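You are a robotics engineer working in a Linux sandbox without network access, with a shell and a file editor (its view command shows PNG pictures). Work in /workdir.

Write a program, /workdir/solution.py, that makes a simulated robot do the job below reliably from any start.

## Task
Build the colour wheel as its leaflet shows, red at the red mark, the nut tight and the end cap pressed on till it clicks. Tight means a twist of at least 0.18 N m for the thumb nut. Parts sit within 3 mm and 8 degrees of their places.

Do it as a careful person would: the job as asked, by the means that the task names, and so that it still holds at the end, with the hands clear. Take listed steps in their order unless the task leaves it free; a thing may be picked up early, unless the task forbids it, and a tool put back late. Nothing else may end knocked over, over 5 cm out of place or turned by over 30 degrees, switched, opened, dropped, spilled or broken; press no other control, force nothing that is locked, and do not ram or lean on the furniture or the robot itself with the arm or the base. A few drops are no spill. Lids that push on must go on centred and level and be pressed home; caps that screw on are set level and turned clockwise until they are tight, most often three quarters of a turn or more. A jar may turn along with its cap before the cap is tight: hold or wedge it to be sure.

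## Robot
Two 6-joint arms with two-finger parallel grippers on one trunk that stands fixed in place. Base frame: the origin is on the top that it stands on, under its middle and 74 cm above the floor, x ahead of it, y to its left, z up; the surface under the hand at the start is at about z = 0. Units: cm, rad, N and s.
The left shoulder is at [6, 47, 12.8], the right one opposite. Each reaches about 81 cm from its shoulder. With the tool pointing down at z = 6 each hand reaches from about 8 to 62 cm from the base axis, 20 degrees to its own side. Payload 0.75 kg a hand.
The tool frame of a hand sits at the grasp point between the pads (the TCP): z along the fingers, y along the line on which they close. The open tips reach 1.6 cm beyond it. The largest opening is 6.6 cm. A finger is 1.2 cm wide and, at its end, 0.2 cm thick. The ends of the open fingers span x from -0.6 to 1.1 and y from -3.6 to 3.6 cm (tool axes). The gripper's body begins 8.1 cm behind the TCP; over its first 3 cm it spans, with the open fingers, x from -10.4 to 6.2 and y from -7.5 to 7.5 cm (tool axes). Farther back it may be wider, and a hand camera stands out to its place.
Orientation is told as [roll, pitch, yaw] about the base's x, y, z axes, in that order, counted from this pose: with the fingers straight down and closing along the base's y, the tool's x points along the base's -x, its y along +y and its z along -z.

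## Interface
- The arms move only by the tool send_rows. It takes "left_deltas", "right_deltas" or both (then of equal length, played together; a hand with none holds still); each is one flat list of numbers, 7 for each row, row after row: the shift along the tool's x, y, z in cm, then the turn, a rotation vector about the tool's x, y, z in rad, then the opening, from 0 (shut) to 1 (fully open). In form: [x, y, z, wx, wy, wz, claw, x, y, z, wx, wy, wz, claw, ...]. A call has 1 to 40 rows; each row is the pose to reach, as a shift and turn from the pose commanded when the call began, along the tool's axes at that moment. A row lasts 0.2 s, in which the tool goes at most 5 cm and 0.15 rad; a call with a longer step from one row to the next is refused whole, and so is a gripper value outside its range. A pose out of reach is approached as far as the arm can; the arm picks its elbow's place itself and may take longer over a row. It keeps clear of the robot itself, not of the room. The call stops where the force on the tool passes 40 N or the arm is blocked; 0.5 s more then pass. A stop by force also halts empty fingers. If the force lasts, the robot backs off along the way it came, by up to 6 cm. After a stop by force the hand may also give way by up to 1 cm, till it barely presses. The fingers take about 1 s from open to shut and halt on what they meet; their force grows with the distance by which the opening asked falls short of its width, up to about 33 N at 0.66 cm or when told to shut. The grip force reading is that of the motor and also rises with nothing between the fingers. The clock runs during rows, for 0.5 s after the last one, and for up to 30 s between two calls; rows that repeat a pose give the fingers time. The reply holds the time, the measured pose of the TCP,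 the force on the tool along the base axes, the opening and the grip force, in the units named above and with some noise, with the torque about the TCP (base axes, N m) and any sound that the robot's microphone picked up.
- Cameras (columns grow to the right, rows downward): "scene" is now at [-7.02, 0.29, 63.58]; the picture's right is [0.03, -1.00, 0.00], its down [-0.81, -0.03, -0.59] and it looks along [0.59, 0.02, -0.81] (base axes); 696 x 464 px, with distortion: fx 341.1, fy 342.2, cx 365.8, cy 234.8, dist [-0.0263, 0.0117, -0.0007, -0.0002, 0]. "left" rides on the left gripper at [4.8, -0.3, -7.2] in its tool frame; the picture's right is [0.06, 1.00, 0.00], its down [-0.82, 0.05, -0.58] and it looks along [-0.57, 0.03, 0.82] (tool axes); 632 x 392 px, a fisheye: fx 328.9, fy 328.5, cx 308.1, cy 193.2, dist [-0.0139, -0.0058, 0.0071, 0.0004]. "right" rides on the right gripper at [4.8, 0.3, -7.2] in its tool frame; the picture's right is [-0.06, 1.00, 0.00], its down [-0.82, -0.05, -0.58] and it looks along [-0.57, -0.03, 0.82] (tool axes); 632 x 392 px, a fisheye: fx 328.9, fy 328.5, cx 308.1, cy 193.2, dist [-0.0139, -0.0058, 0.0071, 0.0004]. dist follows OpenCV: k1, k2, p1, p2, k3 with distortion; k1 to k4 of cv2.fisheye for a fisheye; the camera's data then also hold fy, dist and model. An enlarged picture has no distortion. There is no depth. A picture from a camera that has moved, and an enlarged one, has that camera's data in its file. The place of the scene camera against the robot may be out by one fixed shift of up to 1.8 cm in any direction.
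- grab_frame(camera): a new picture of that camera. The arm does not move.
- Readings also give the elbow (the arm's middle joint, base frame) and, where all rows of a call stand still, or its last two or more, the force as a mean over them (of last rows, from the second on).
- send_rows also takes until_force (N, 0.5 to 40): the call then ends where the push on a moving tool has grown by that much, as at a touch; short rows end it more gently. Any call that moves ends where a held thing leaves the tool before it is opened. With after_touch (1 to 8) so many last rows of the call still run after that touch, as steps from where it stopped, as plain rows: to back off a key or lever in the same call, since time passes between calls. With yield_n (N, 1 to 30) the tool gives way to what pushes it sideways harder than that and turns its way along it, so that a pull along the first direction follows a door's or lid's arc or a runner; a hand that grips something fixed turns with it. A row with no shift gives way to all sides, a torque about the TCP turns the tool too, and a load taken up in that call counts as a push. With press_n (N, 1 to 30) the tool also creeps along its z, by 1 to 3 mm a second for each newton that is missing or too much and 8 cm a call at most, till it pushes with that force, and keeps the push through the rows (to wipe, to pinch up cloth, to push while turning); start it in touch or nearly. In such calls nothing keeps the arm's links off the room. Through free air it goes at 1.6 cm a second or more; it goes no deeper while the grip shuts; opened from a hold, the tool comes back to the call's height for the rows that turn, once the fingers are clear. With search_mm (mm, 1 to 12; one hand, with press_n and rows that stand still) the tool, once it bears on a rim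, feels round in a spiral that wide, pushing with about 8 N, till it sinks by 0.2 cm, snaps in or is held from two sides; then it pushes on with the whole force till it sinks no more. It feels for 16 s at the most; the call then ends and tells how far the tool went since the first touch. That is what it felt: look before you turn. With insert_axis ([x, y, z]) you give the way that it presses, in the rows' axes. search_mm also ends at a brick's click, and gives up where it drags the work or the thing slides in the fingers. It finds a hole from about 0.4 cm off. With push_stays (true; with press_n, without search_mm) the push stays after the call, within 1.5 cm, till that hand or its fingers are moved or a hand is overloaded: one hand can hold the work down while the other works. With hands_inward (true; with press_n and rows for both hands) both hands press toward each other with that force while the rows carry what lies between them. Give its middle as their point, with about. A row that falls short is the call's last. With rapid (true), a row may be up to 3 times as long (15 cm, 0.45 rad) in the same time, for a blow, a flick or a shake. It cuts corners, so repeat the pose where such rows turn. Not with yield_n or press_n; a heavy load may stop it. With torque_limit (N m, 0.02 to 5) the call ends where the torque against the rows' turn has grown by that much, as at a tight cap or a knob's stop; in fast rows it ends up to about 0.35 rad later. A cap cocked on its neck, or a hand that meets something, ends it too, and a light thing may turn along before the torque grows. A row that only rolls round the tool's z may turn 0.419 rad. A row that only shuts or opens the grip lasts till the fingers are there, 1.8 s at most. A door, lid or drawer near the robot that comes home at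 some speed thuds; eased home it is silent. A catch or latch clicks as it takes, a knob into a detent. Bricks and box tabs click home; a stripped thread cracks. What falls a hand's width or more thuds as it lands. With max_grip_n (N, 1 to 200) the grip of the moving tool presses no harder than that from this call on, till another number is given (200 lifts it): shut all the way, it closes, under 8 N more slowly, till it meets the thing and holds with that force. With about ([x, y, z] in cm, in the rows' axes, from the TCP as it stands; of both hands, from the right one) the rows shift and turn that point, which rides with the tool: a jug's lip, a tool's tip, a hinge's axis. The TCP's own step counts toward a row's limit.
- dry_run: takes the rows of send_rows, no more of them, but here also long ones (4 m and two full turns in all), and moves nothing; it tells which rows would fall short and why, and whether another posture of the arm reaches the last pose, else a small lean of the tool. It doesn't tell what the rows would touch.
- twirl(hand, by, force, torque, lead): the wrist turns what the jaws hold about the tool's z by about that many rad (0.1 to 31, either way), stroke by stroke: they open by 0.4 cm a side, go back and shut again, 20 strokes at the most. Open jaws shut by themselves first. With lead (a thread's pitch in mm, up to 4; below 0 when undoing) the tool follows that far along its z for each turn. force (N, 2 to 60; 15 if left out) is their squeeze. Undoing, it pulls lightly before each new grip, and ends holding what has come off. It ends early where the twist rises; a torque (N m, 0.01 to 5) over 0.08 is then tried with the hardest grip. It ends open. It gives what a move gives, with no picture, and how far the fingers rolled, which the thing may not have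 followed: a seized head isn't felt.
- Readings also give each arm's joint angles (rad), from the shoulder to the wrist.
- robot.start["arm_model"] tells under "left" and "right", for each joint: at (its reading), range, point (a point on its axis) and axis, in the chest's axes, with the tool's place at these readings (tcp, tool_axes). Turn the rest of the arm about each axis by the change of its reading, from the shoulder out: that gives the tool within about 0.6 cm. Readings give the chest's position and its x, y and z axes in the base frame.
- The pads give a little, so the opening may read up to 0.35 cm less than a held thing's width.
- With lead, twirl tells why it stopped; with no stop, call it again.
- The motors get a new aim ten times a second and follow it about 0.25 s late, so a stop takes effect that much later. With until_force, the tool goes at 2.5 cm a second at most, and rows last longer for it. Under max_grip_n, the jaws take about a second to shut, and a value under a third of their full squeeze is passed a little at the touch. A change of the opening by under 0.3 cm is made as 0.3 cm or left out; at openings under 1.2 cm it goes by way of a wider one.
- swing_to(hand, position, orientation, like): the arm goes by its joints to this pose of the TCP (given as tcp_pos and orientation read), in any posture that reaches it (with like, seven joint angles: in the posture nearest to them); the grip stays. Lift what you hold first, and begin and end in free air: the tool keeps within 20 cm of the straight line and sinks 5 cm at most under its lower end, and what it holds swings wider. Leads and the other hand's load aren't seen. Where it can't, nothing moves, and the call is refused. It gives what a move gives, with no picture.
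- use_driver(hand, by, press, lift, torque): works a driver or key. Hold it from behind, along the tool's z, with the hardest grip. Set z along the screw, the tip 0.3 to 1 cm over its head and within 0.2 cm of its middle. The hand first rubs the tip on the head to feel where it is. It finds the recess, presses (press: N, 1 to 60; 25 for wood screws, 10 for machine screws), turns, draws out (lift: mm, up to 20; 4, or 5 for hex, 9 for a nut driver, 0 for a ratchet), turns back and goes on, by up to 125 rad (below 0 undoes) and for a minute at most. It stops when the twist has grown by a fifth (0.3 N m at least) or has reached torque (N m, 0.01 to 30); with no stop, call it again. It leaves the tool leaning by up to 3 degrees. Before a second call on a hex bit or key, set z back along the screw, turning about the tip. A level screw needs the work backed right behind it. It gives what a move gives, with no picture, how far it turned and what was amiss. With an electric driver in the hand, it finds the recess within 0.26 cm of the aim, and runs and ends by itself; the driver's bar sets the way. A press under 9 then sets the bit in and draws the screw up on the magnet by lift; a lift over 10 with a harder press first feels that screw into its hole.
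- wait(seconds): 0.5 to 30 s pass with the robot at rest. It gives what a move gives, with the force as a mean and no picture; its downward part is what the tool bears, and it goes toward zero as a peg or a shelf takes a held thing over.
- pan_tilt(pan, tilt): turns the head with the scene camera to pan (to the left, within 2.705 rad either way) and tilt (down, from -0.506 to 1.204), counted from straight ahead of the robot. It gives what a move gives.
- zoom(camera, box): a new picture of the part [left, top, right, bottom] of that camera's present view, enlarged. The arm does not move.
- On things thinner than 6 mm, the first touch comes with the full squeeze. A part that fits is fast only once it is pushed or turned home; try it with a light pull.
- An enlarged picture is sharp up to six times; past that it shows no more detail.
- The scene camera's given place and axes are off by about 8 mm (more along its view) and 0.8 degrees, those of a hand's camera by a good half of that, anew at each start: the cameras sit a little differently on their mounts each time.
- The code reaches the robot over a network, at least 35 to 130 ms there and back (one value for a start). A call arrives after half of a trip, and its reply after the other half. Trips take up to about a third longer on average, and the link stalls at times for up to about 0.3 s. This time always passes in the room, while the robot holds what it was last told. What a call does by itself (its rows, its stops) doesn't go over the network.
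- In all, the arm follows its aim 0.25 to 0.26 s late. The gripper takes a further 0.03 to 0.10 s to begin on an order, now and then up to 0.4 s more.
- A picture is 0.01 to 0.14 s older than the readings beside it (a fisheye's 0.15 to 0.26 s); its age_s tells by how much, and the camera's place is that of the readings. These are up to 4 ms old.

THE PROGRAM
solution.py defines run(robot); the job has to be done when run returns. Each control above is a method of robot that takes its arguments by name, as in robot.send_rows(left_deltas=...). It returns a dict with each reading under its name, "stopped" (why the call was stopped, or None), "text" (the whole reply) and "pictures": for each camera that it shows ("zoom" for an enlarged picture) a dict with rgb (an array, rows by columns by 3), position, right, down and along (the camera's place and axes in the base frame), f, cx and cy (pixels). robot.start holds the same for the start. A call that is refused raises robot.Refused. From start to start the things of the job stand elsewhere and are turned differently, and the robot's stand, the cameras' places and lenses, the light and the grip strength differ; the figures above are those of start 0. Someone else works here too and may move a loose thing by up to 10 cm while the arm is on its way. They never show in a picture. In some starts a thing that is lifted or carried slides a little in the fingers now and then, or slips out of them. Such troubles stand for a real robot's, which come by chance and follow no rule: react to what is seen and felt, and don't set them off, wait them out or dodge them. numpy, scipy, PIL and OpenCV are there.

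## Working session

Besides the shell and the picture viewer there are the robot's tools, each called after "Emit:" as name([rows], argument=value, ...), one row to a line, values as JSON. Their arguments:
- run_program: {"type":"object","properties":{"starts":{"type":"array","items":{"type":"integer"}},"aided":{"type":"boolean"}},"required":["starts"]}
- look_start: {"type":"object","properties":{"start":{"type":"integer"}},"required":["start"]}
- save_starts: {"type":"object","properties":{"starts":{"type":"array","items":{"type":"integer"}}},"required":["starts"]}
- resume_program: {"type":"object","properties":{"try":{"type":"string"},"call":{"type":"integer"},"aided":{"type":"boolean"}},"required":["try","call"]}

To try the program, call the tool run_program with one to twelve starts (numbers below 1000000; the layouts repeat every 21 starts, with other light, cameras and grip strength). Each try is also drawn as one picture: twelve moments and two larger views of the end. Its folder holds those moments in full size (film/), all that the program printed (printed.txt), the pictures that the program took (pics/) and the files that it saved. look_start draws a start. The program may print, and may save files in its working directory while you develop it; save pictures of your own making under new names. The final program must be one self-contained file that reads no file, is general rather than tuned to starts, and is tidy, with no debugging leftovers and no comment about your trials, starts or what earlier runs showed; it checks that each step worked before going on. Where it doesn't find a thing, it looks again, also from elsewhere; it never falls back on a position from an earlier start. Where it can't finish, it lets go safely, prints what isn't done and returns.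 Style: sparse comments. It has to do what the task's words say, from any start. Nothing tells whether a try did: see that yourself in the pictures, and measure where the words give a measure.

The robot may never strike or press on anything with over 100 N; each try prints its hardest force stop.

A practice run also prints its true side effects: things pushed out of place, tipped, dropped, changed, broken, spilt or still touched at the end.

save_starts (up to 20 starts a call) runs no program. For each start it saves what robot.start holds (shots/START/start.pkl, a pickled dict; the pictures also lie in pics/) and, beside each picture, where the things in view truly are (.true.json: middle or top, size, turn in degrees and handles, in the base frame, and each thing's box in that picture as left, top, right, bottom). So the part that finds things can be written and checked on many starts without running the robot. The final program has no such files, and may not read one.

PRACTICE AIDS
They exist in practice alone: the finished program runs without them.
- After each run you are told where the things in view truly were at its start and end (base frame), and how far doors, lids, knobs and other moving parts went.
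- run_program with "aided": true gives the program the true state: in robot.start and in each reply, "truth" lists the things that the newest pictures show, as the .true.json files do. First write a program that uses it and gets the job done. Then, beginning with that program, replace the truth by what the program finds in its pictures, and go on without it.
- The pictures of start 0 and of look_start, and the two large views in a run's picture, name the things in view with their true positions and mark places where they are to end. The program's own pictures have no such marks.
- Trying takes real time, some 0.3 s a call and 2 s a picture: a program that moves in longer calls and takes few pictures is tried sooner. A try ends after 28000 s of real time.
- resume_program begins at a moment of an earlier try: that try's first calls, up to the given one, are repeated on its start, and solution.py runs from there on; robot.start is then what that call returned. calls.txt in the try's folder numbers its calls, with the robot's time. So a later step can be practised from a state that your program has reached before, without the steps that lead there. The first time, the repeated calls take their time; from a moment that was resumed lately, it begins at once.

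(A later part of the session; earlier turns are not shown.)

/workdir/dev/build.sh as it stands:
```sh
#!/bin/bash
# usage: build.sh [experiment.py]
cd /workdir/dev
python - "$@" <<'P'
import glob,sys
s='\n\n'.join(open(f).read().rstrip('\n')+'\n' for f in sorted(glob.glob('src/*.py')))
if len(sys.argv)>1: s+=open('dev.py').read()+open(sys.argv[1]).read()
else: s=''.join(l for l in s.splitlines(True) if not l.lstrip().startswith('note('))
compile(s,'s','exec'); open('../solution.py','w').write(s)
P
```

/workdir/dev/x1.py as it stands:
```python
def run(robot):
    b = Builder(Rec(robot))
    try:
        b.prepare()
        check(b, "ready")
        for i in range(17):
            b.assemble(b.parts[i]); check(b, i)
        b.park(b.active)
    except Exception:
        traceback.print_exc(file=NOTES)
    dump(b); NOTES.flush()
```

```bash
cd /workdir/dev; cat src/a_geom.py src/b_shapes.py src/c_view.py src/d_find.py; cat lib.py ed.py x2.py
```

```text
"""Builds the colour wheel. Lengths are in cm, angles in rad.

The working frame is the wheel's: origin at the foot of the post, x toward the red mark, z up.
"""
import itertools

import cv2
import numpy as np
from numpy.linalg import inv, norm
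from scipy.ndimage import gaussian_filter1d, maximum_filter1d
from scipy.optimize import least_squares
from scipy.sparse.csgraph import dijkstra
from scipy.spatial.transform import Rotation

PI = np.pi
BOARD, TABLE = -1.8, -2.7
RIM, POST_TOP, POST_RADIUS, PEG_TOP = 10.72, 8.3, 0.4, 1.0
TIP, PAD_X, FULL_OPEN = 1.6, 0.3, 6.6
DOWN = np.diag([-1.0, 1.0, -1.0, 1.0])


class Trouble(Exception):
    """A step did not work out."""


# ---------------------------------------------------------------- geometry

def pose(x=0.0, y=0.0, z=0.0, rx=0.0, ry=0.0, rz=0.0):
    T = np.eye(4)
    T[:3, :3] = cv2.Rodrigues(np.array([rx, ry, rz], float))[0]
    T[:3, 3] = x, y, z
    return T


def unpose(T):
    return np.r_[T[:3, 3], Rotation.from_matrix(T[:3, :3]).as_rotvec()]


def frame(axes, origin):
    T = np.eye(4)
    T[:3, :3] = Rotation.from_matrix(np.array(axes, float).T).as_matrix()
    T[:3, 3] = origin
    return T


def apply(T, points):
    if T.ndim > 2:
        return points @ T[..., :3, :3].swapaxes(-1, -2) + T[..., None, :3, 3]
    return np.asarray(points) @ T[:3, :3].T + T[:3, 3]


def polar(r, angle, z=0.0):
    r, angle, z = np.broadcast_arrays(r, angle, z)
    return np.stack([r * np.cos(angle), r * np.sin(angle), z], -1).astype(float)


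def yaw_of(T):
    return np.arctan2(T[1, 0] - T[0, 1], T[0, 0] + T[1, 1])


def tilt_of(T):
    return np.arccos(np.clip(T[2, 2], -1, 1))


def wrap(angle):
    return (angle + PI) % (2 * PI) - PI


def raised(T, height):
    return pose(z=height) @ T


def at_height(T, z):
    return raised(T, z - T[2, 3])


def line(a, b, spacing):
    count = max(2, round(norm(np.subtract(b, a)) / spacing))
    return np.linspace(a, b, count + 1)[:-1]


def arc(radius, start, end, spacing):
    count = max(12, round(abs(end - start) * radius / spacing))
    return polar(radius, np.linspace(start, end, count + 1)[:-1])


# ---------------------------------------------------------------- shapes

STEP, LINE, DOUBLE_LINE = 0, 1, 2


def edges(points, tangents, kind=STEP, level=0.0, weight=1.0):
    """Rows of x, y, z, tangent, kind, the level above which things hide the edge, and weight."""
    rows = np.empty((len(points), 9))
    rows[:, :3], rows[:, 3:6], rows[:, 6:] = points, tangents, (kind, level, weight)
    return rows


def ring(radius, count, centre=(0, 0, 0), **more):
    angle = np.arange(count) * 2 * PI / count
    return edges(polar(radius, angle) + centre, polar(1, angle + PI / 2), **more)


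def moved(T, rows):
    return np.c_[apply(T, rows[:, :3]), rows[:, 3:6] @ T[:3, :3].T, rows[:, 6:]]


class Shape:
    """An outline with round holes, extruded from z = foot to z = height and gripped across y."""

    def __init__(self, outline, height, width, depth, holes=(), bore=0.0, foot=0.0, spin=0.0):
        self.outline, self.height, self.width, self.depth, self.foot = outline, height, width, depth, foot
        self.holes = np.array([(x, y, height) for x, y in holes]).reshape(-1, 3)
        self.bore, self.spin = bore, spin
        self.size = norm(outline, axis=1).max()
        self.turns = np.array([pose(rz=a) for a in np.arange(0, 2 * PI - 0.01, spin or PI / 12)])

    def edges(self, view, T, level=1.0, weight=1.0):
        """The edges that a camera sees when the shape lies at T in its frame."""
        eye = inv(T)[:3, 3]
        chord = np.roll(self.outline, -1, 0) - self.outline
        along = chord / norm(chord, axis=1, keepdims=True)
        middle = self.outline + chord / 2
        facing = ((eye - middle) * np.cross(along, (0, 0, 1))).sum(1) > 0
        top, foot = middle + (0, 0, self.height), middle + (0, 0, self.foot)
        uv, normal = view.normals(T, top, along)
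        apart = abs(((view.project(apply(T, foot)) - uv) * normal).sum(1)) > 5
        rows = [edges(top, along, STEP, level, weight)[~facing | apart],
                edges(foot, along, STEP, level - 0.5, weight)[facing]]
        convex = np.cross(np.roll(along, 1, 0), along)[:, 2] > 0
        for corner in self.outline[convex & (facing != np.roll(facing, 1))]:
            side = line((0, 0, self.foot), (0, 0, self.height), 0.25)[1:]
            rows.append(edges(corner + side, (0, 0, 1), STEP, level, weight))
        rows += [ring(self.bore, 16, hole, level=level, weight=weight) for hole in self.holes]
        return np.vstack(rows)


def sector(inner, outer, half, height, depth, hole, gap):
    """A block of a ring; its y axis points away from the wheel's middle."""
    a, b = half - gap / outer, half - gap / inner
    outline = np.vstack([arc(outer, -a, a, 0.25), line(polar(outer, a), polar(inner, b), 0.25),
                         arc(inner, b, -b, 0.25), line(polar(inner, -b), polar(outer, -a), 0.25)])
    radius = (inner + outer) / 2
    shape = Shape(apply(pose(y=-radius, rz=PI / 2), outline), height, outer - inner, depth,
                  [(side * hole[1], hole[0] - radius) for side in (-1, 1)], 0.34, spin=2 * PI)
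    shape.radius = radius
    return shape


def disc(radius, height, depth=0.0, bore=0.0, foot=0.0):
    outline = polar(radius, np.arange(48) * 2 * PI / 48)
    return Shape(outline, height, 2 * radius, depth, [(0, 0)] if bore else [], bore, foot)


def needle(half, shoulder, width, height, depth, bore):
    corners = [(half, 0, 0), (shoulder, width / 2, 0), (-shoulder, width / 2, 0)]
    corners = np.vstack([corners, np.negative(corners)])
    outline = np.vstack([line(a, b, 0.3) for a, b in zip(corners, np.roll(corners, -1, 0))])
    return Shape(outline, height, width, depth, [(0, 0)], bore, spin=PI)


COLOUR_BLOCK = sector(5.5, 9.39, PI / 8, 1.5, 1.15, (7.265, 1.6), 0.07)
SHADE_BLOCK = sector(2.23, 5.29, PI / 4, 2.7, 1.0, (3.48, 1.4), 0.07)
HUB = disc(1.75, 3.8, 1.0, 0.45)
POINTER = needle(7.8, 5.8, 1.8, 0.8, 0.62, 0.45)
COLLAR = disc(1.1, 0.8, 0.62, 0.45)
NUT = disc(1.5, 1.4, 1.0, 0.425, foot=0.5)
CAP = disc(0.75, 1.5, 0.9)
WHEEL = disc(RIM, PEG_TOP)
POST = disc(POST_RADIUS, POST_TOP - 0.1)


def wheel_print():
    rows = [ring(2.19, 24, kind=LINE), ring(5.32, 60, kind=DOUBLE_LINE), ring(9.3, 100, kind=LINE), ring(RIM, 100)]
    for count, inner, outer in ((8, 5.7, 9.1), (4, 2.5, 5.1)):
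        for angle in (np.arange(count) + 0.5) * 2 * PI / count:
            rows.append(edges(line(polar(inner, angle), polar(outer, angle), 0.3), polar(1, angle), LINE))
    for angle in (-MARK, MARK):
        rows.append(edges(line(polar(9.6, angle), polar(10.6, angle), 0.15), polar(1, angle)))
    return np.vstack(rows)


def finger_hull(side, width):
    """Four corners at each of many sections through a finger, in the tool's frame."""
    section = [(0.55, 0.0, 0.2, TIP), (2.3, 0.4, 2.3, -3.7), (2.8, 0.5, 2.6, -5.6)]
    rings = [[(PAD_X + sx * x, side * (width / 2 + y), z) for sx in (-1, 1) for y in (near, far)]
             for x, near, far, z in section]
    return np.vstack([np.linspace(a, b, 12) for a, b in zip(rings, rings[1:])])


def finger_edges(width):
    rows = []
    for side in (-1, 1):
        corner = np.array([-0.18, side * width / 2, TIP])
        for way in ((0.9, 0, 0), (-0.8, side * 0.215, -2.5)):
            rows.append(edges(np.linspace(corner, corner + way, 14)[1:], way / norm(way)))
    return np.vstack(rows)


def gripper_body():
    """Points on the outside of the gripper's body and its camera, in the tool's frame."""
    boxes = [((-10.4, -7.5, -11.1), (6.2, 7.5, -8.1)), ((2.5, -2.5, -9.0), (7.5, 2.5, -6.3))]
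    return np.array([point for low, high in boxes for point in itertools.product(
        *(np.linspace(a, b, int((b - a) / 2) + 2) for a, b in zip(low, high)))])


MARK = np.radians(21.0)
PRINT = wheel_print()
BODY = gripper_body()


# ---------------------------------------------------------------- pictures

HIDDEN = 250.0


class View:
    """A picture with its lens, and a map of what covers what."""

    def __init__(self, picture):
        self.image = picture["rgb"].astype(np.float32)
        self.size = np.array(self.image.shape[1::-1])
        self.f = np.array([picture["f"], picture.get("fy", picture["f"])])
        self.centre = np.array([picture["cx"], picture["cy"]])
        self.model, self.k = picture.get("model"), picture.get("dist")
        self.stated = frame([picture["right"], picture["down"], picture["along"]], picture["position"])
        self.levels = np.zeros(self.image.shape[:2], np.float32)
        self.shadow = 0.6 if self.model == "fisheye" else 0.2

    def project(self, points):
        xy, z, k = points[..., :2], points[..., 2:], self.k
        if self.model == "fisheye":
            r = norm(xy, axis=-1, keepdims=True) + 1e-9
            t = np.minimum(np.arctan2(r, z), 1.5)
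            xy = xy / r * t * np.polyval([k[3], k[2], k[1], k[0], 1], t * t)
        else:
            xy = np.clip(xy / np.maximum(z, 0.1), -20, 20)
            if self.model:
                r2 = np.minimum((xy * xy).sum(-1, keepdims=True), 3)
                p = np.array([k[3], k[2]])
                xy = xy * (np.polyval([k[4], k[1], k[0], 1], r2) + 2 * (xy @ p)[..., None]) + r2 * p
        return xy * self.f + self.centre

    def normals(self, T, points, tangents):
        uv = self.project(apply(T, points))
        along = self.project(apply(T, points + 0.01 * tangents)) - uv
        return uv, along[:, ::-1] * (1, -1) / (norm(along, axis=1, keepdims=True) + 1e-12)

    def sample(self, uv):
        return cv2.remap(self.image, uv.astype(np.float32), None, cv2.INTER_LINEAR, borderMode=cv2.BORDER_REPLICATE)

    @staticmethod
    def level_at(levels, uv):
        return cv2.remap(levels, uv.astype(np.float32), None, cv2.INTER_NEAREST, borderValue=HIDDEN)

    def paint(self, levels, points, level, margin=0):
        corners = np.rint(self.project(points) * 8).astype(np.int32)
        cv2.fillPoly(levels, [corners], level, shift=3)
        if margin:
            cv2.polylines(levels, [corners], True, level, 2 * margin, shift=3)

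    def cover(self, shape, T, level, levels=None, margin=0):
        levels = self.levels if levels is None else levels
        for z in np.linspace(shape.foot, shape.height, int(4 + 20 * shape.height / shape.size ** 1.5)):
            self.paint(levels, apply(T, shape.outline + (0, 0, z)), level - 0.5, margin)
        self.paint(levels, apply(T, shape.outline + (0, 0, shape.height)), level)

    def cover_fingers(self, tool, width):
        for side in (-1, 1):
            hull = self.project(apply(tool, finger_hull(side, width)))
            for a, b in zip(hull, hull[1:]):
                corners = cv2.convexHull(np.rint(np.vstack([a, b])).astype(np.int32))
                cv2.fillPoly(self.levels, [corners], HIDDEN)
                cv2.polylines(self.levels, [corners], True, HIDDEN, int(self.f[0] / 70))

    def top_view(self, T, centre, half, z, scale):
        """The plane at height z around centre, x along the rows and y along the columns."""
        x, y = (np.arange(-h, h + 1e-6, scale) + c for c, h in zip(centre, half))
        grid = np.stack(np.broadcast_arrays(x[:, None], y[None], z), -1)
        uv = self.project(apply(T, grid))
        return grid, self.sample(uv), self.level_at(self.levels, uv) == 0

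    def responses(self, T, rows, span, levels):
        """How much each edge shows at each half pixel across it."""
        uv, normal = self.normals(T, rows[:, :3], rows[:, 3:6])
        across = uv[:, None] + np.arange(-span - 4, span + 4.1, 0.5)[:, None] * normal[:, None]
        along = normal[:, None, ::-1] * (1, -1)
        strip = sum(self.sample(across + k * along) for k in (-1, 0, 1))
        strip /= strip.mean((1, 2), keepdims=True) + 60

        def at(k):
            return strip[:, 8 + k:strip.shape[1] - 8 + k]

        def dip(half, inner):
            floor = sum(at(k) for k in range(-inner, inner + 1)) / (2 * inner + 1)
            return 2 * (np.minimum(at(half), at(-half)) - floor).min(-1)

        kind = rows[:, 6:7]
        response = np.where(kind == STEP, norm(at(2) - at(-2), axis=-1), np.where(kind == LINE, dip(6, 1), dip(8, 4)))
        hidden = self.level_at(levels, across) > rows[:, 7:8]
        hidden = maximum_filter1d(hidden, 7, axis=1)[:, 8:-8]
        return uv, normal, np.where(hidden, 0, np.maximum(response, 0)), ~hidden[:, 2 * span]

    def jacobian(self, T, rows, uv, normal):
        shifted = [self.project(apply(T @ pose(*e), rows[:, :3])) for e in np.eye(6) * 1e-4]
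        return ((np.array(shifted) - uv) * normal).sum(-1).T / 1e-4

    def fit(self, T, model, sigma, spans, prior=None, faint=0.05):
        """Refines the pose T of a model in the camera's frame; sigma tells how sure the prior is.

        Wide spans are searched at random, narrow ones by least squares. Returns the pose,
        the share of the visible edges that were found, and their number.
        """
        prior = T if prior is None else prior
        sure = np.diag(1 / np.square(sigma))
        random = np.random.default_rng(0)
        for span in spans:
            rows, levels = model(T)
            uv, normal, response, visible = self.responses(T, rows, span, levels)
            if visible.sum() < 10:
                return T, 0.0, 0
            J = self.jacobian(T, rows, uv, normal)
            away = unpose(inv(prior) @ T)
            step = np.zeros(6)
            if span > 6:
                score = np.clip(response / (4 * faint), 0, 1) * rows[:, 8:9]
                spread = np.linalg.cholesky(inv(J[visible].T @ J[visible] * 9 / span ** 2 / visible.sum() + sure))
                for scale in (0.7, 0.45, 0.3, 0.18, 0.1):
                    blur = max(1.0, span * scale * 0.3)
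                    soft = gaussian_filter1d(maximum_filter1d(score, int(2 * blur) | 1, axis=1), blur, axis=1)
                    tries = step + random.normal(size=(600, 6)) @ spread.T * scale
                    column = np.clip(np.rint((tries @ J.T + span) * 2).astype(int), 0, 4 * span)
                    total = soft[np.arange(len(J)), column].sum(1) - 0.5 * (np.square(tries + away) @ sure).sum(1)
                    step = tries[np.argsort(-total)[:6]].mean(0)
            else:
                offsets = np.arange(-span, span + 0.1, 0.5)
                peaks = np.where(response[:, 1:-1] >= np.maximum(response[:, 2:], response[:, :-2]), response[:, 1:-1], 0)
                j = 1 + np.argmax(peaks * np.exp(-0.5 * (offsets[1:-1] / span) ** 2), 1)
                i = np.arange(len(J))
                a, b, c = response[i, j - 1], response[i, j], response[i, j + 1]
                found = offsets[j] + np.clip(0.25 * (a - c) / np.minimum(a - 2 * b + c, -1e-6), -0.3, 0.3)
                strength = np.clip((peaks[i, j - 1] - faint) / (2 * faint), 0, 1) * visible * (np.minimum(a, c) > 0)
                for _ in range(6):
                    w = rows[:, 8] * strength / (1 + ((found - J @ step) * 5 / span) ** 2)
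                    step = np.linalg.solve(J.T @ (J * w[:, None]) + sure, J.T @ (w * found) - sure @ away)
            T = T @ pose(*step)
        good = ((strength > 0) & (abs(found - J @ step) < 1.0)).sum()
        return T, good / visible.sum(), good

    def fit_shape(self, shape, T, sigma, spans, prior=None, faint=0.05):
        def model(T):
            levels = np.zeros_like(self.levels)
            self.paint(levels, apply(T, shape.outline + (0, 0, shape.height)), 1.0)
            levels = cv2.erode(levels, np.ones((5, 5), np.uint8))
            return shape.edges(self, T), np.maximum(levels, self.levels)
        return self.fit(T, model, sigma, spans, prior, faint)

    def fit_wheel(self, T, placed, sigma, spans, prior=None):
        def model(T):
            levels, rows = np.zeros_like(self.levels), [PRINT]
            for shape, seat in sorted(placed, key=lambda item: item[0].height + item[1][2, 3]):
                level = 10 * (shape.height + seat[2, 3])
                self.cover(shape, T @ seat, level, levels)
                if len(shape.holes) == 2:
                    rows.append(moved(seat, shape.edges(self, T @ seat, level, 0.3)[::2]))
            self.cover(POST, T, 10 * POST_TOP, levels)
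            return np.vstack(rows), np.maximum(levels, self.levels)
        return self.fit(T, model, sigma, spans, prior)


# ---------------------------------------------------------------- finding things

def find_wheel(view, guess, reach):
    """The pose of the bare wheel in the camera's frame, sought within reach of a guess."""
    scale = 0.25
    grid, top, seen = view.top_view(guess, (0, 0), (reach + 14, reach + 14), 0, scale)
    pale = np.log(top[..., 2] + 10)
    pale[~seen] = pale[seen].mean()
    r = np.hypot(*np.mgrid[-52:53, -52:53]) * scale
    template = np.where(r < RIM, 1.0, np.where(r < 13, -2.0, 0.0)).astype(np.float32)
    score = cv2.matchTemplate(pale, template - template.mean(), cv2.TM_CCOEFF_NORMED)
    i, j = np.unravel_index(score.argmax(), score.shape)
    centred = guess @ pose(*grid[i + 52, j + 52])
    angles = np.arange(180) * PI / 90
    rim = view.sample(view.project(apply(centred, polar(np.linspace(9.2, 11, 7)[:, None], angles))))
    red = np.clip(np.log((rim[..., 0] + 5) / (rim[..., 1] + 5)) - 0.55, 0, 0.4).sum(0)
    turn = np.angle((red * np.exp(1j * angles)).sum())
    fits = [view.fit_wheel(centred @ pose(rz=a), [], (1, 1, 1, 0.05, 0.05, 0.08), (30, 15, 8, 4, 3, 2))
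            for a in (turn, wrap(8 * turn) / -8 + turn)]
    return max(fits, key=lambda fit: fit[2])


def tones(rgb, white):
    """Log lightness, redness and blueness against the wheel's bare face."""
    c = np.log((rgb + 8) / (white + 8))
    return np.stack([c.mean(-1), c[..., 0] - c[..., 1], c[..., 2] - c[..., 1]], -1)


def likeness(tone, colour, shadow):
    """1 where a tone fits a part's colour, which a shadow may darken by the given amount."""
    light = tone[..., 0] - colour[0]
    light = np.where(light < 0, np.minimum(light + shadow, 0), light)
    hue = np.array(colour[1:])
    strength = np.clip(tone[..., 1:] @ hue / (hue @ hue), 0.7, 1.2)
    off = norm(tone[..., 1:] - strength[..., None] * hue, axis=-1)
    return np.exp(-0.5 * (light / (0.22 + 0.3 * norm(hue))) ** 2 - 0.5 * (off / (0.09 + 0.08 * norm(hue))) ** 2)


def stencils(shape, yaw, scale):
    """Filters that score a shape's face against its surroundings, and its holes."""
    half = int((shape.size + 0.9) / scale)
    face, holes = np.zeros((2, 2 * half + 1, 2 * half + 1), np.uint8)

    def cells(points):
        return np.rint((apply(pose(rz=yaw), points)[:, 1::-1] / scale + half) * 8).astype(np.int32)

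    cv2.fillPoly(face, [cells(shape.outline)], 1, shift=3)
    for hole in shape.holes:
        cv2.circle(holes, cells(hole[None])[0].tolist(), int(6.4 * shape.bore / scale), 1, -1, shift=3)
    around = cv2.distanceTransform(1 - face, cv2.DIST_L2, 3) * scale
    band = (around > 0.1) & (around < 0.8)
    face = cv2.erode(face, np.ones((3, 3), np.uint8)) > cv2.dilate(holes, np.ones((3, 3), np.uint8))
    return (face / face.sum() - 0.6 * band / band.sum()).astype(np.float32), holes / np.float32(max(holes.sum(), 1))


def bare_face(view, T):
    uv = view.project(apply(T, polar(np.array([[6.3], [8.5], [10]]), np.arange(60) * PI / 30)))
    return np.median(view.sample(uv)[view.level_at(view.levels, uv) == 0], 0)


def candidates(view, part, centre, half, foot, scale, count):
    """Likely flat poses of a part around centre, with their scores, the best first."""
    shape = part.shape
    grid, top, seen = view.top_view(inv(view.pose), centre, np.add(half, shape.size + 1), foot + shape.height, scale / 2)
    grid, seen, top = grid[::2, ::2], seen[::2, ::2], cv2.GaussianBlur(top, (0, 0), 1.0)[::2, ::2]
    tone = tones(top, view.white).astype(np.float32)
    like = (likeness(tone, part.colour, view.shadow) * seen).astype(np.float32)
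    plug = cv2.getStructuringElement(cv2.MORPH_ELLIPSE, (int(1.3 / scale) | 1,) * 2)
    dark = np.clip(cv2.morphologyEx(tone[..., 0].copy(), cv2.MORPH_BLACKHAT, plug) / 0.7, 0, 1)
    dark *= cv2.morphologyEx(like, cv2.MORPH_CLOSE, plug)
    best, best_yaw = np.full(like.shape, -1.0), np.zeros(like.shape)
    for yaw in np.arange(0, max(shape.spin, 0.01), 4 * scale / shape.size) if like.max() > 0.3 else []:
        face, holes = stencils(shape, yaw, scale)
        score = cv2.filter2D(like, -1, face) + 0.5 * cv2.filter2D(dark, -1, holes)
        best_yaw[score > best] = yaw
        best = np.maximum(best, score)
    best[(abs(grid[..., :2] - centre) > half).any(-1)] = -1
    found = []
    while len(found) < count and best.max() > 0.15:
        i = np.unravel_index(best.argmax(), best.shape)
        found.append((best[i], pose(*grid[i][:2], foot, rz=best_yaw[i])))
        best[norm(grid - grid[i], axis=-1) < 2] = -1
    return found


def colour_match(view, part, T):
    """How well the top face of a part that lies at T in the camera's frame shows its colour."""
    shape = part.shape
    uv = view.project(apply(T, np.multiply.outer((0.68, 0.85), shape.outline) + (0, 0, shape.height)))
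    seen = view.level_at(view.levels, uv) == 0
    return likeness(tones(view.sample(uv), view.white), part.colour, view.shadow)[seen].sum() / max(seen.sum(), seen.size / 2)


def measure(view, part, guess, table):
    """Refines a rough pose of a part on the table. Returns how well it fits, and the pose."""
    shape, eye = part.shape, view.pose[:3, 3]
    low, high = table.floor_under(shape, guess)
    top = apply(guess, (0, 0, shape.height))
    top = eye + (top - eye) * ((low + high) / 2 + shape.height - eye[2]) / (top[2] - eye[2])
    guess = pose(*top - (0, 0, shape.height), rz=yaw_of(guess))
    tilt = 0.2 if high > low else 0.02
    span = int(np.clip(view.f[0] / norm(top - eye) * (0.3 + 2 * tilt), 4, 30))
    spans = [s for s in (span, span // 2) if s > 6] + [min(span, 5), 3, 2]
    T, share, _ = view.fit_shape(shape, inv(view.pose) @ guess, (0.4, 0.4, 0.15 + 2 * tilt, tilt, tilt, 0.12), spans)
    return share * colour_match(view, part, T) ** 0.5, view.pose @ T


def locate(views, part, table):
    """The best fitting pose of a part in any of some (view, centre, half size), and how well it fits."""
    coarse = min(0.4, part.shape.width / 8)
    rough = [(score, view, T) for view, centre, half in views
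             for score, T in candidates(view, part, centre, half, BOARD, coarse, 3)]
    rough.sort(key=lambda item: -item[0])
    fits = [(0.0, None)]
    for score, view, T in rough[:4]:
        if score > 0.6 * rough[0][0]:
            for _, T in candidates(view, part, T[:2, 3], (1, 1), BOARD, coarse / 2.5, 1):
                flips = (0, PI) if part.shape.spin > PI else (0,)
                fits += [measure(view, part, T @ pose(rz=flip), table) for flip in flips]
    return max(fits, key=lambda fit: fit[0])
import os,glob,json,pickle,sys
from PIL import Image
_d=os.path.dirname(os.path.abspath(__file__))
note=lambda *a:None
exec(compile(''.join(open(f).read() for f in sorted(glob.glob(_d+'/src/*.py'))),'sol','exec'))
np.set_printoptions(suppress=True,precision=3,linewidth=170)
def load(path):
    d=json.load(open(path+'.json')); d['rgb']=np.array(Image.open(path+'.png').convert('RGB')); return d
def draw(v,items,s=2,mask=True):
    im=v.image.copy()
    if mask: im[v.levels>=HIDDEN,2]+=50
    im=cv2.resize(np.clip(im,0,255).astype(np.uint8),None,fx=s,fy=s,interpolation=cv2.INTER_CUBIC)
    for T,P in items:
        for u in v.project(apply(T,P[:,:3])):
            cv2.circle(im,tuple(np.rint(((u+.5)*s-.5)*8).astype(int).tolist()),6,(0,255,0),-1,cv2.LINE_AA,3)
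    return im
def grid(ims,cols,out='/tmp/a.png'):
    H=max(i.shape[0] for i in ims); W=max(i.shape[1] for i in ims); rows=-(-len(ims)//cols)
    o=np.zeros((rows*H,cols*W,3),np.uint8)
    for k,i in enumerate(ims): o[k//cols*H:k//cols*H+i.shape[0],k%cols*W:k%cols*W+i.shape[1]]=i
    Image.fromarray(o).save(out)
import types
def runlog(run): return pickle.load(open(f'{_d}/../runs/{run}/log.pkl','rb'))
def view_of(run,call,d=None):
    d=d or runlog(run); calls=[d['call0']+i for i,l in enumerate(d['log'],1) if l[0] in('zoom','grab_frame')]
    fs=sorted(glob.glob(f'{_d}/../runs/{run}/pics/*.json'),key=lambda f:int(os.path.basename(f).split('_')[0])); f=fs[len(fs)-len(calls)+calls.index(call)][:-5]
    v=View(load(f)); v.__dict__.update(d['poses'].get(call,{}))
    if getattr(v,'mount',None) is not None: v.cover_fingers(inv(v.mount),v.width)
    return v
def table_of(d):
    t=Table.__new__(Table); t.__dict__.update(d['table']); return t
def sub(f,a,b):
    f='/workdir/dev/src/'+f; s=open(f).read(); assert a in s,(f,a); open(f,'w').write(s.replace(a,b,1))
def cut(f,a,b,new):
    f='/workdir/dev/src/'+f; s=open(f).read(); i=s.index(a); j=s.index(b,i) if b else len(s); open(f,'w').write(s[:i]+new+s[j:])
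def run(robot):
    b = restore(Rec(robot), "016_start0", 14)
    try:
        for i in range(15, 17):
            b.attempt(b.parts[i]); check(b, i)
        note([t for l in LOG[-40:] for t in l[2].get("truth", []) if "cap" in t["name"]][-2:])
    except Exception:
        traceback.print_exc(file=NOTES)
    dump(b); NOTES.flush()
```

```bash
cd /workdir/dev; export OMP_NUM_THREADS=1 OPENBLAS_NUM_THREADS=1; ./build.sh x1.py; wc -l ../solution.py
```

```text
1524 ../solution.py
```

Emit:
run_program(starts=[1,2,6,7])

```text
start 1: the program ran to its end; ended at 1049 s after 634 calls; force stops 0; side effects: none; picture: runs/019_start1/film.png
truly, at the start (base frame, cm): red colour block middle [13.9, -8.6, 0.8], turned -101.0 degrees; orange colour block middle [33.3, -44.5, 1.7], turned -17.0 degrees; yellow colour block middle [18.5, 16.8, 1.3], turned 1.0 degrees; green colour block middle [45.2, 35.9, 1.7], turned -16.0 degrees; teal colour block middle [33.5, -28.7, 1.7], turned -82.0 degrees; blue colour block middle [12.7, 2.3, 0.8], turned 67.0 degrees; purple colour block middle [21.7, -38.4, 1.7], turned -131.0 degrees; pink colour block middle [33.6, 37.9, 1.7], turned 144.0 degrees; white shade block middle [41.9, 17.3, 2.3], turned -96.0 degrees; grey shade block middle [48.9, -37.5, 2.3], turned 146.0 degrees; black shade block middle [43.4, 27.6, 2.3], turned 48.0 degrees; brown shade block middle [41.9, -26.7, 2.3], turned -83.0 degrees; wooden hub middle [34.4, -19.7, 2.8], turned 152.0 degrees; pointer middle [46.6, -6.6, 1.3], turned 98.0 degrees; steel collar middle [51.6, -13.6, 1.3], turned -165.0 degrees; thumb nut middle [49.7, -25.2, 1.6], turned -90.0 degrees
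truly, at the end (base frame, cm): red colour block middle [39.4, -4.8, 3.5], turned -90.0 degrees; orange colour block middle [37.3, -9.9, 3.5], turned -135.0 degrees; yellow colour block middle [32.2, -12.0, 3.5], turned 180.0 degrees; green colour block middle [27.0, -9.9, 3.5], turned 135.0 degrees; teal colour block middle [24.9, -4.8, 3.5], turned 90.0 degrees; blue colour block middle [27.0, 0.3, 3.5], turned 45.0 degrees; purple colour block middle [32.1, 2.4, 3.5], turned 0.0 degrees; pink colour block middle [37.2, 0.4, 3.5], turned -44.0 degrees; white shade block middle [35.6, -4.8, 4.1], turned -90.0 degrees; grey shade block middle [32.2, -8.2, 4.1], turned -180.0 degrees; black shade block middle [28.7, -4.7, 4.1], turned 91.0 degrees; brown shade block middle [32.1, -1.4, 4.1], turned 0.0 degrees; wooden hub middle [34.4, -19.7, 2.8], turned 152.0 degrees; pointer middle [46.6, -6.6, 1.3], turned 98.0 degrees; steel collar middle [51.6, -13.6, 1.3], turned -165.0 degrees; end cap middle [48.1, 18.8, 1.7], turned 117.0 degrees
Trying again: the yellow block slid in the fingers
Trying again: the left hand can't reach its goal

start 2: the program ran to its end; ended at 885 s after 540 calls; force stops 0; side effects: none; picture: runs/019_start2/film.png
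truly, at the start (base frame, cm): red colour block middle [19.4, -24.8, 1.4], turned -110.0 degrees; orange colour block middle [33.7, -46.9, 1.7], turned 9.0 degrees; yellow colour block middle [5.4, 13.2, 0.8], turned 22.0 degrees; green colour block middle [33.2, 27.8, 1.7], turned -85.0 degrees; teal colour block middle [33.5, -28.7, 1.7], turned -82.0 degrees; blue colour block middle [2.8, 28.9, 0.8], turned -90.0 degrees; purple colour block middle [19.8, -37.8, 1.4], turned -108.0 degrees; pink colour block middle [49.0, 28.3, 1.7], turned -119.0 degrees; white shade block middle [41.9, 17.3, 2.3], turned -96.0 degrees; grey shade block middle [45.8, -32.0, 2.3], turned 159.0 degrees; black shade block middle [38.7, 39.5, 1.9], turned -142.0 degrees; brown shade block middle [41.0, -21.2, 2.3], turned 116.0 degrees; wooden hub middle [32.5, 17.7, 2.8], turned -90.0 degrees; pointer middle [49.9, -7.7, 1.3], turned -72.0 degrees; steel collar middle [49.2, -18.2, 1.3], turned -90.0 degrees; thumb nut middle [50.1, -23.0, 1.6], turned 142.0 degrees
truly, at the end (base frame, cm): red colour block middle [39.1, -4.6, 3.5], turned -91.0 degrees; orange colour block middle [36.9, -9.6, 3.5], turned -137.0 degrees; yellow colour block middle [31.7, -11.6, 3.5], turned 178.0 degrees; green colour block middle [26.7, -9.3, 3.5], turned 133.0 degrees; teal colour block middle [24.7, -4.2, 3.5], turned 88.0 degrees; blue colour block middle [27.0, 0.8, 3.5], turned 42.0 degrees; purple colour block middle [32.2, 2.8, 3.5], turned -2.0 degrees; pink colour block middle [37.2, 0.5, 3.5], turned -47.0 degrees; white shade block middle [35.4, -4.4, 4.1], turned -92.0 degrees; grey shade block middle [31.8, -7.8, 4.1], turned 180.0 degrees; black shade block middle [28.5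, -4.3, 4.1], turned 89.0 degrees; brown shade block middle [32.0, -0.9, 4.1], turned -1.0 degrees; wooden hub middle [32.5, 17.7, 2.8], turned -90.0 degrees; pointer middle [49.9, -7.7, 1.3], turned -72.0 degrees; steel collar middle [49.2, -18.2, 1.3], turned -90.0 degrees; thumb nut middle [50.1, -23.0, 1.6], turned 142.0 degrees
Trying again: the hub was not found
Trying again: the hub was not found
Trying again: the hub was not found
Trying again: the hub was not found
Trying again: the hub was not found
Trying again: the hub was not found
Trying again: the hub was not found
Trying again: the hub was not found

start 6: the program ran to its end; ended at 1107 s after 648 calls; force stops 0; side effects: none; picture: runs/019_start6/film.png
truly, at the start (base frame, cm): red colour block middle [23.5, -21.3, 1.7], turned -126.0 degrees; orange colour block middle [41.2, -43.1, 1.7], turned 154.0 degrees; yellow colour block middle [11.4, 22.0, 0.8], turned -66.0 degrees; green colour block middle [48.7, 35.9, 1.7], turned 125.0 degrees; teal colour block middle [33.5, -28.7, 1.7], turned -82.0 degrees; blue colour block middle [11.5, -4.1, 0.8], turned 8.0 degrees; purple colour block middle [18.7, -38.6, 1.3], turned -54.0 degrees; pink colour block middle [33.1, 36.6, 1.7], turned 177.0 degrees; white shade block middle [41.9, 17.3, 2.3], turned -96.0 degrees; grey shade block middle [51.0, -42.0, 2.3], turned -75.0 degrees; black shade block middle [39.5, 26.0, 2.3], turned 149.0 degrees; brown shade block middle [41.9, -26.7, 2.3], turned -83.0 degrees; wooden hub middle [36.5, 12.5, 2.8], turned 86.0 degrees; pointer middle [50.8, -6.1, 1.3], turned -101.0 degrees; steel collar middle [47.1, -18.9, 1.3], turned 124.0 degrees; thumb nut middle [49.7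, -25.2, 1.6], turned -90.0 degrees
truly, at the end (base frame, cm): red colour block middle [39.4, -4.6, 3.5], turned -90.0 degrees; orange colour block middle [37.3, -9.7, 3.5], turned -135.0 degrees; yellow colour block middle [32.2, -11.8, 3.5], turned 180.0 degrees; green colour block middle [27.1, -9.8, 3.5], turned 135.0 degrees; teal colour block middle [24.9, -4.7, 3.5], turned 90.0 degrees; blue colour block middle [27.0, 0.5, 3.5], turned 45.0 degrees; purple colour block middle [32.2, 2.6, 3.5], turned 0.0 degrees; pink colour block middle [37.2, 0.6, 3.5], turned -45.0 degrees; white shade block middle [35.6, -4.6, 4.1], turned -90.0 degrees; grey shade block middle [32.2, -8.1, 4.1], turned 180.0 degrees; black shade block middle [28.7, -4.7, 4.1], turned 90.0 degrees; brown shade block middle [32.1, -1.1, 4.1], turned 1.0 degrees; wooden hub middle [32.1, -4.6, 4.6], turned 78.0 degrees; pointer middle [32.1, -4.6, 6.9], turned 179.0 degrees; steel collar middle [32.1, -4.6, 7.7], turned 96.0 degrees; thumb nut middle [32.1, -4.6, 8.8], turned -142.0 degrees
Trying again: the thumb nut slid in the fingers
Trying again: the left hand can't reach its goal
Trying again: no hand can bring the end cap to its place
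Trying again: no hand can bring the end cap to its place
Trying again: no hand can bring the end cap to its place
Trying again: no hand can bring the end cap to its place
Trying again: no hand can bring the end cap to its place
Trying again: no hand can bring the end cap to its place
Trying again: no hand can bring the end cap to its place
Trying again: no hand can bring the end cap to its place

start 7: the program ran to its end; ended at 364 s after 226 calls; force stops 0; side effects: none; picture: runs/019_start7/film.png
truly, at the start (base frame, cm): red colour block middle [18.6, -38.3, 1.3], turned 114.0 degrees; orange colour block middle [42.3, -36.2, 1.7], turned -48.0 degrees; yellow colour block middle [24.9, 31.5, 1.7], turned 5.0 degrees; green colour block middle [33.5, 19.3, 1.7], turned -80.0 degrees; teal colour block middle [33.5, -28.7, 1.7], turned -82.0 degrees; blue colour block middle [9.8, 21.8, 0.8], turned 76.0 degrees; purple colour block middle [7.9, -12.9, 0.8], turned -120.0 degrees; pink colour block middle [40.1, 28.3, 1.7], turned -90.0 degrees; white shade block middle [41.3, 15.2, 2.3], turned -109.0 degrees; grey shade block middle [42.9, -45.6, 2.3], turned -93.0 degrees; black shade block middle [48.0, 27.8, 2.3], turned 69.0 degrees; brown shade block middle [43.3, -22.2, 2.3], turned -109.0 degrees; wooden hub middle [50.0, 11.3, 2.8], turned 89.0 degrees; pointer middle [49.2, -4.7, 1.3], turned -87.0 degrees; steel collar middle [51.8, -17.7, 1.3], turned 121.0 degrees; thumb nut middle [49.7, -25.2, 1.6], turned -90.0 degrees
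truly, at the end (base frame, cm): red colour block middle [16.3, -39.3, 0.8], turned 123.0 degrees; orange colour block middle [42.3, -36.2, 1.7], turned -48.0 degrees; yellow colour block middle [24.9, 31.5, 1.7], turned 5.0 degrees; green colour block middle [33.5, 19.3, 1.7], turned -80.0 degrees; teal colour block middle [33.5, -28.7, 1.7], turned -82.0 degrees; blue colour block middle [9.8, 21.8, 0.8], turned 76.0 degrees; purple colour block middle [7.9, -12.9, 0.8], turned -120.0 degrees; pink colour block middle [40.1, 28.3, 1.7], turned -90.0 degrees; white shade block middle [41.3, 15.2, 2.3], turned -109.0 degrees; grey shade block middle [42.9, -45.6, 2.3], turned -93.0 degrees; black shade block middle [48.0, 27.8, 2.3], turned 69.0 degrees; brown shade block middle [43.3, -22.2, 2.3], turned -109.0 degrees; wooden hub middle [50.0, 11.3, 2.8], turned 89.0 degrees; pointer middle [49.2, -4.7, 1.3], turned -87.0 degrees; steel collar middle [51.8, -17.7, 1.3], turned 121.0 degrees; thumb nut middle [49.7, -25.2, 1.6], turned -90.0 degrees
Trying again: the red block slipped out
Trying again: the red block slipped out
Trying again: the red block slipped out
Trying again: the red block slipped out
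Trying again: the red block slipped out
Trying again: the red block slipped out
Trying again: the red block slipped out
```

```bash
cd /workdir/runs; for s in 1 2 6 7; do echo == $s; grep -n -E "TROUBLE|STOP|seated|tight|pressed|Trouble|Error" 019_start$s/notes.txt | cut -c1-170 | head -40; done
```

```text
== 1
38:#84 seated red block [ 0.   -0.    0.03 -0.49 -1.35 -0.27] 0.88 123
62:#109 STOP stopped in row 2 (right hand): it sank and bears again, or is held from two sides; the commanded pose is now the measured one
66:#112 seated orange block [ 0.03  0.01  0.02  0.53 -0.81 -0.01] 0.92 128
90:#152 TROUBLE the yellow block slid in the fingers
116:#187 seated yellow block [ 0.01 -0.05  0.03  0.11 -0.81 -0.25] 0.92 114
139:#222 TROUBLE the left hand can't reach its goal
165:#256 seated green block [-0.04 -0.    0.09  0.53  1.3   0.38] 0.96 114
189:#285 seated teal block [ 0.1   0.1  -0.17  1.44 -3.26 -1.03] 0.72 87
224:#333 seated blue block [-0.07 -0.03  0.08 -2.1   0.86  0.27] 0.87 121
249:#364 seated purple block [-0.02 -0.09  0.13 -1.72  1.23  0.52] 0.8 99
271:#389 STOP stopped in row 2 (left hand): it sank and bears again, or is held from two sides; the commanded pose is now the measured one
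275:#392 seated pink block [-0.07 -0.    0.03 -0.26  0.48  0.76] 0.9 111
311:#443 seated white block [ 0.07  0.02  0.07  0.65 -0.7  -0.04] 0.98 117
334:#468 seated grey block [-0.09 -0.03  0.14 -0.38  1.67 -0.45] 0.98 110
358:#496 seated black block [0.1  0.07 0.21 1.13 0.16 2.23] 0.7 93
381:#522 seated brown block [ 0.05 -0.07  0.15 -0.38 -1.35 -0.92] 0.82 92
427:    raise Trouble(f"the {part.name} could not be fitted")
428:<run_path>.Trouble: the hub could not be fitted
== 2
27:#65 seated red block [ 0.01 -0.02  0.03  0.31 -1.2  -0.39] 0.87 106
49:#91 seated orange block [0.02 0.01 0.   0.72 0.04 0.76] 0.9 99
86:#140 seated yellow block [-0.05  0.02  0.05  0.08  0.99  0.42] 0.95 104
114:#171 seated green block [ 0.11 -0.05  0.07 -0.68 -0.65 -0.09] 0.91 115
138:#199 STOP stopped in row 2 (right hand): it sank and bears again, or is held from two sides; the commanded pose is now the measured one
142:#202 seated teal block [-0.02  0.   -0.   -0.09  0.54 -0.12] 0.94 103
151:#215 STOP stopped in row 2 (left hand): the held thing left the tool; the commanded pose is now the measured one
195:#278 STOP stopped in row 2 (left hand): it sank and bears again, or is held from two sides; the commanded pose is now the measured one
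199:#281 seated blue block [-0.05 -0.03  0.03 -0.05  0.85 -0.33] 0.93 115
225:#310 seated purple block [ 0.04  0.03  0.06  0.35 -1.6   0.06] 0.95 104
259:#355 seated pink block [ 0.21  0.08 -0.2   3.06 -3.82 -0.66] 0.66 79
294:#390 STOP stopped in row 2 (left hand): it sank and bears again, or is held from two sides; the commanded pose is now the measured one
299:#394 seated white block [-0.07  0.02  0.22  0.47 -0.24  1.54] 0.97 120
319:#416 STOP stopped in row 2 (right hand): it sank and bears again, or is held from two sides; the commanded pose is now the measured one
324:#420 seated grey block [ 0.04 -0.03 -0.01 -0.59  0.13  1.44] 0.93 111
347:#447 seated black block [ 0.05  0.08  0.24  2.49 -0.5   1.53] 0.73 95
369:#472 seated brown block [ 0.07 -0.02  0.13 -0.19 -1.84 -0.59] 0.86 93
376:#486 TROUBLE the hub was not found
377:#492 TROUBLE the hub was not found
378:#498 TROUBLE the hub was not found
379:#504 TROUBLE the hub was not found
380:#510 TROUBLE the hub was not found
381:#516 TROUBLE the hub was not found
386:#534 TROUBLE the hub was not found
387:#540 TROUBLE the hub was not found
393:    raise Trouble(f"the {part.name} could not be fitted")
394:<run_path>.Trouble: the hub could not be fitted
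== 6
23:#60 seated red block [ 0.02 -0.    0.04  0.26 -1.56  0.53] 0.93 130
45:#85 seated orange block [ 0.02 -0.04  0.06  0.05 -1.16 -0.  ] 0.91 127
80:#132 seated yellow block [ 0.03 -0.03  0.05  0.23 -1.03 -0.12] 0.94 130
103:#158 seated green block [-0.04 -0.03  0.07 -1.16  1.56 -0.05] 0.84 103
127:#186 seated teal block [ 0.   -0.03  0.   -0.5   0.43  0.01] 0.93 115
151:#213 seated blue block [ 0.02  0.03 -0.03 -0.12 -0.14 -0.16] 0.95 104
187:#258 seated purple block [-0.02  0.02  0.04 -0.32  0.78  0.1 ] 0.94 116
206:#280 STOP stopped in row 2 (left hand): it sank and bears again, or is held from two sides; the commanded pose is now the measured one
210:#283 seated pink block [ 0.11  0.12 -0.14  3.91 -3.53 -1.01] 0.68 80
230:#305 seated white block [-0.04 -0.02  0.17 -0.09  0.09 -0.1 ] 0.93 97
254:#333 seated grey block [-0.13 -0.09  0.09 -1.76  2.51  0.71] 0.85 113
277:#359 seated black block [ 0.17  0.04  0.51  0.54 -1.06  1.61] 0.76 99
300:#386 STOP stopped in row 2 (right hand): it sank and bears again, or is held from two sides; the commanded pose is now the measured one
304:#389 seated brown block [ 0.14 -0.13  0.17 -2.53 -3.14 -1.  ] 0.8 105
323:#412 STOP stopped in row 2 (left hand): it sank and bears again, or is held from two sides; the commanded pose is now the measured one
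329:#417 seated hub [-0.03  0.09  0.07 -0.16 -0.2  -0.27] 0.95 71
350:#441 seated pointer [-0.06 -0.   -0.06 -0.07  0.98 -1.04] 0.94 73
374:#468 seated collar [-0.04  0.04  0.15  0.11 -0.17  0.  ] 0.83 30
385:#482 TROUBLE the thumb nut slid in the fingers
405:#510 STOP stopped in row 2 (right hand): it sank and bears again, or is held from two sides; the commanded pose is now the measured one
449:#587 STOP stopped in row 10 (right hand): the torque grew by the amount asked; the commanded pose is now the measured one
452:#606 tight [0.05 0.08 0.12 0.15 0.27 0.21 0.26 0.22 0.21 0.21 0.04 0.09 0.17 0.1 ] 5.47 [0.1  0.12 0.11 0.11 0.11 0.09 0.12 0.11]
454:#610 seated thumb nut [-0.04 -0.02  0.11  0.2   0.03  0.05] 0.85 45
478:#640 TROUBLE the left hand can't reach its goal
480:#648 TROUBLE no hand can bring the end cap to its place
481:#648 TROUBLE no hand can bring the end cap to its place
482:#648 TROUBLE no hand can bring the end cap to its place
483:#648 TROUBLE no hand can bring the end cap to its place
484:#648 TROUBLE no hand can bring the end cap to its place
485:#648 TROUBLE no hand can bring the end cap to its place
486:#648 TROUBLE no hand can bring the end cap to its place
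487:#648 TROUBLE no hand can bring the end cap to its place
493:    raise Trouble(f"the {part.name} could not be fitted")
494:<run_path>.Trouble: the end cap could not be fitted
== 7
21:#64 STOP stopped in row 5 (right hand): the held thing left the tool; the commanded pose is now the measured one
23:#67 TROUBLE the red block slipped out
41:#102 STOP stopped in row 5 (right hand): the held thing left the tool; the commanded pose is now the measured one
43:#105 TROUBLE the red block slipped out
53:#127 STOP stopped in row 5 (right hand): the held thing left the tool; the commanded pose is now the measured one
55:#130 TROUBLE the red block slipped out
65:#152 STOP stopped in row 5 (right hand): the held thing left the tool; the commanded pose is now the measured one
67:#155 TROUBLE the red block slipped out
77:#176 STOP stopped in row 5 (right hand): the held thing left the tool; the commanded pose is now the measured one
79:#179 TROUBLE the red block slipped out
88:#199 STOP stopped in row 5 (right hand): the held thing left the tool; the commanded pose is now the measured one
90:#202 TROUBLE the red block slipped out
99:#222 STOP stopped in row 4 (right hand): the held thing left the tool; the commanded pose is now the measured one
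101:#225 TROUBLE the red block slipped out
107:    raise Trouble(f"the {part.name} could not be fitted")
108:<run_path>.Trouble: the red block could not be fitted
```

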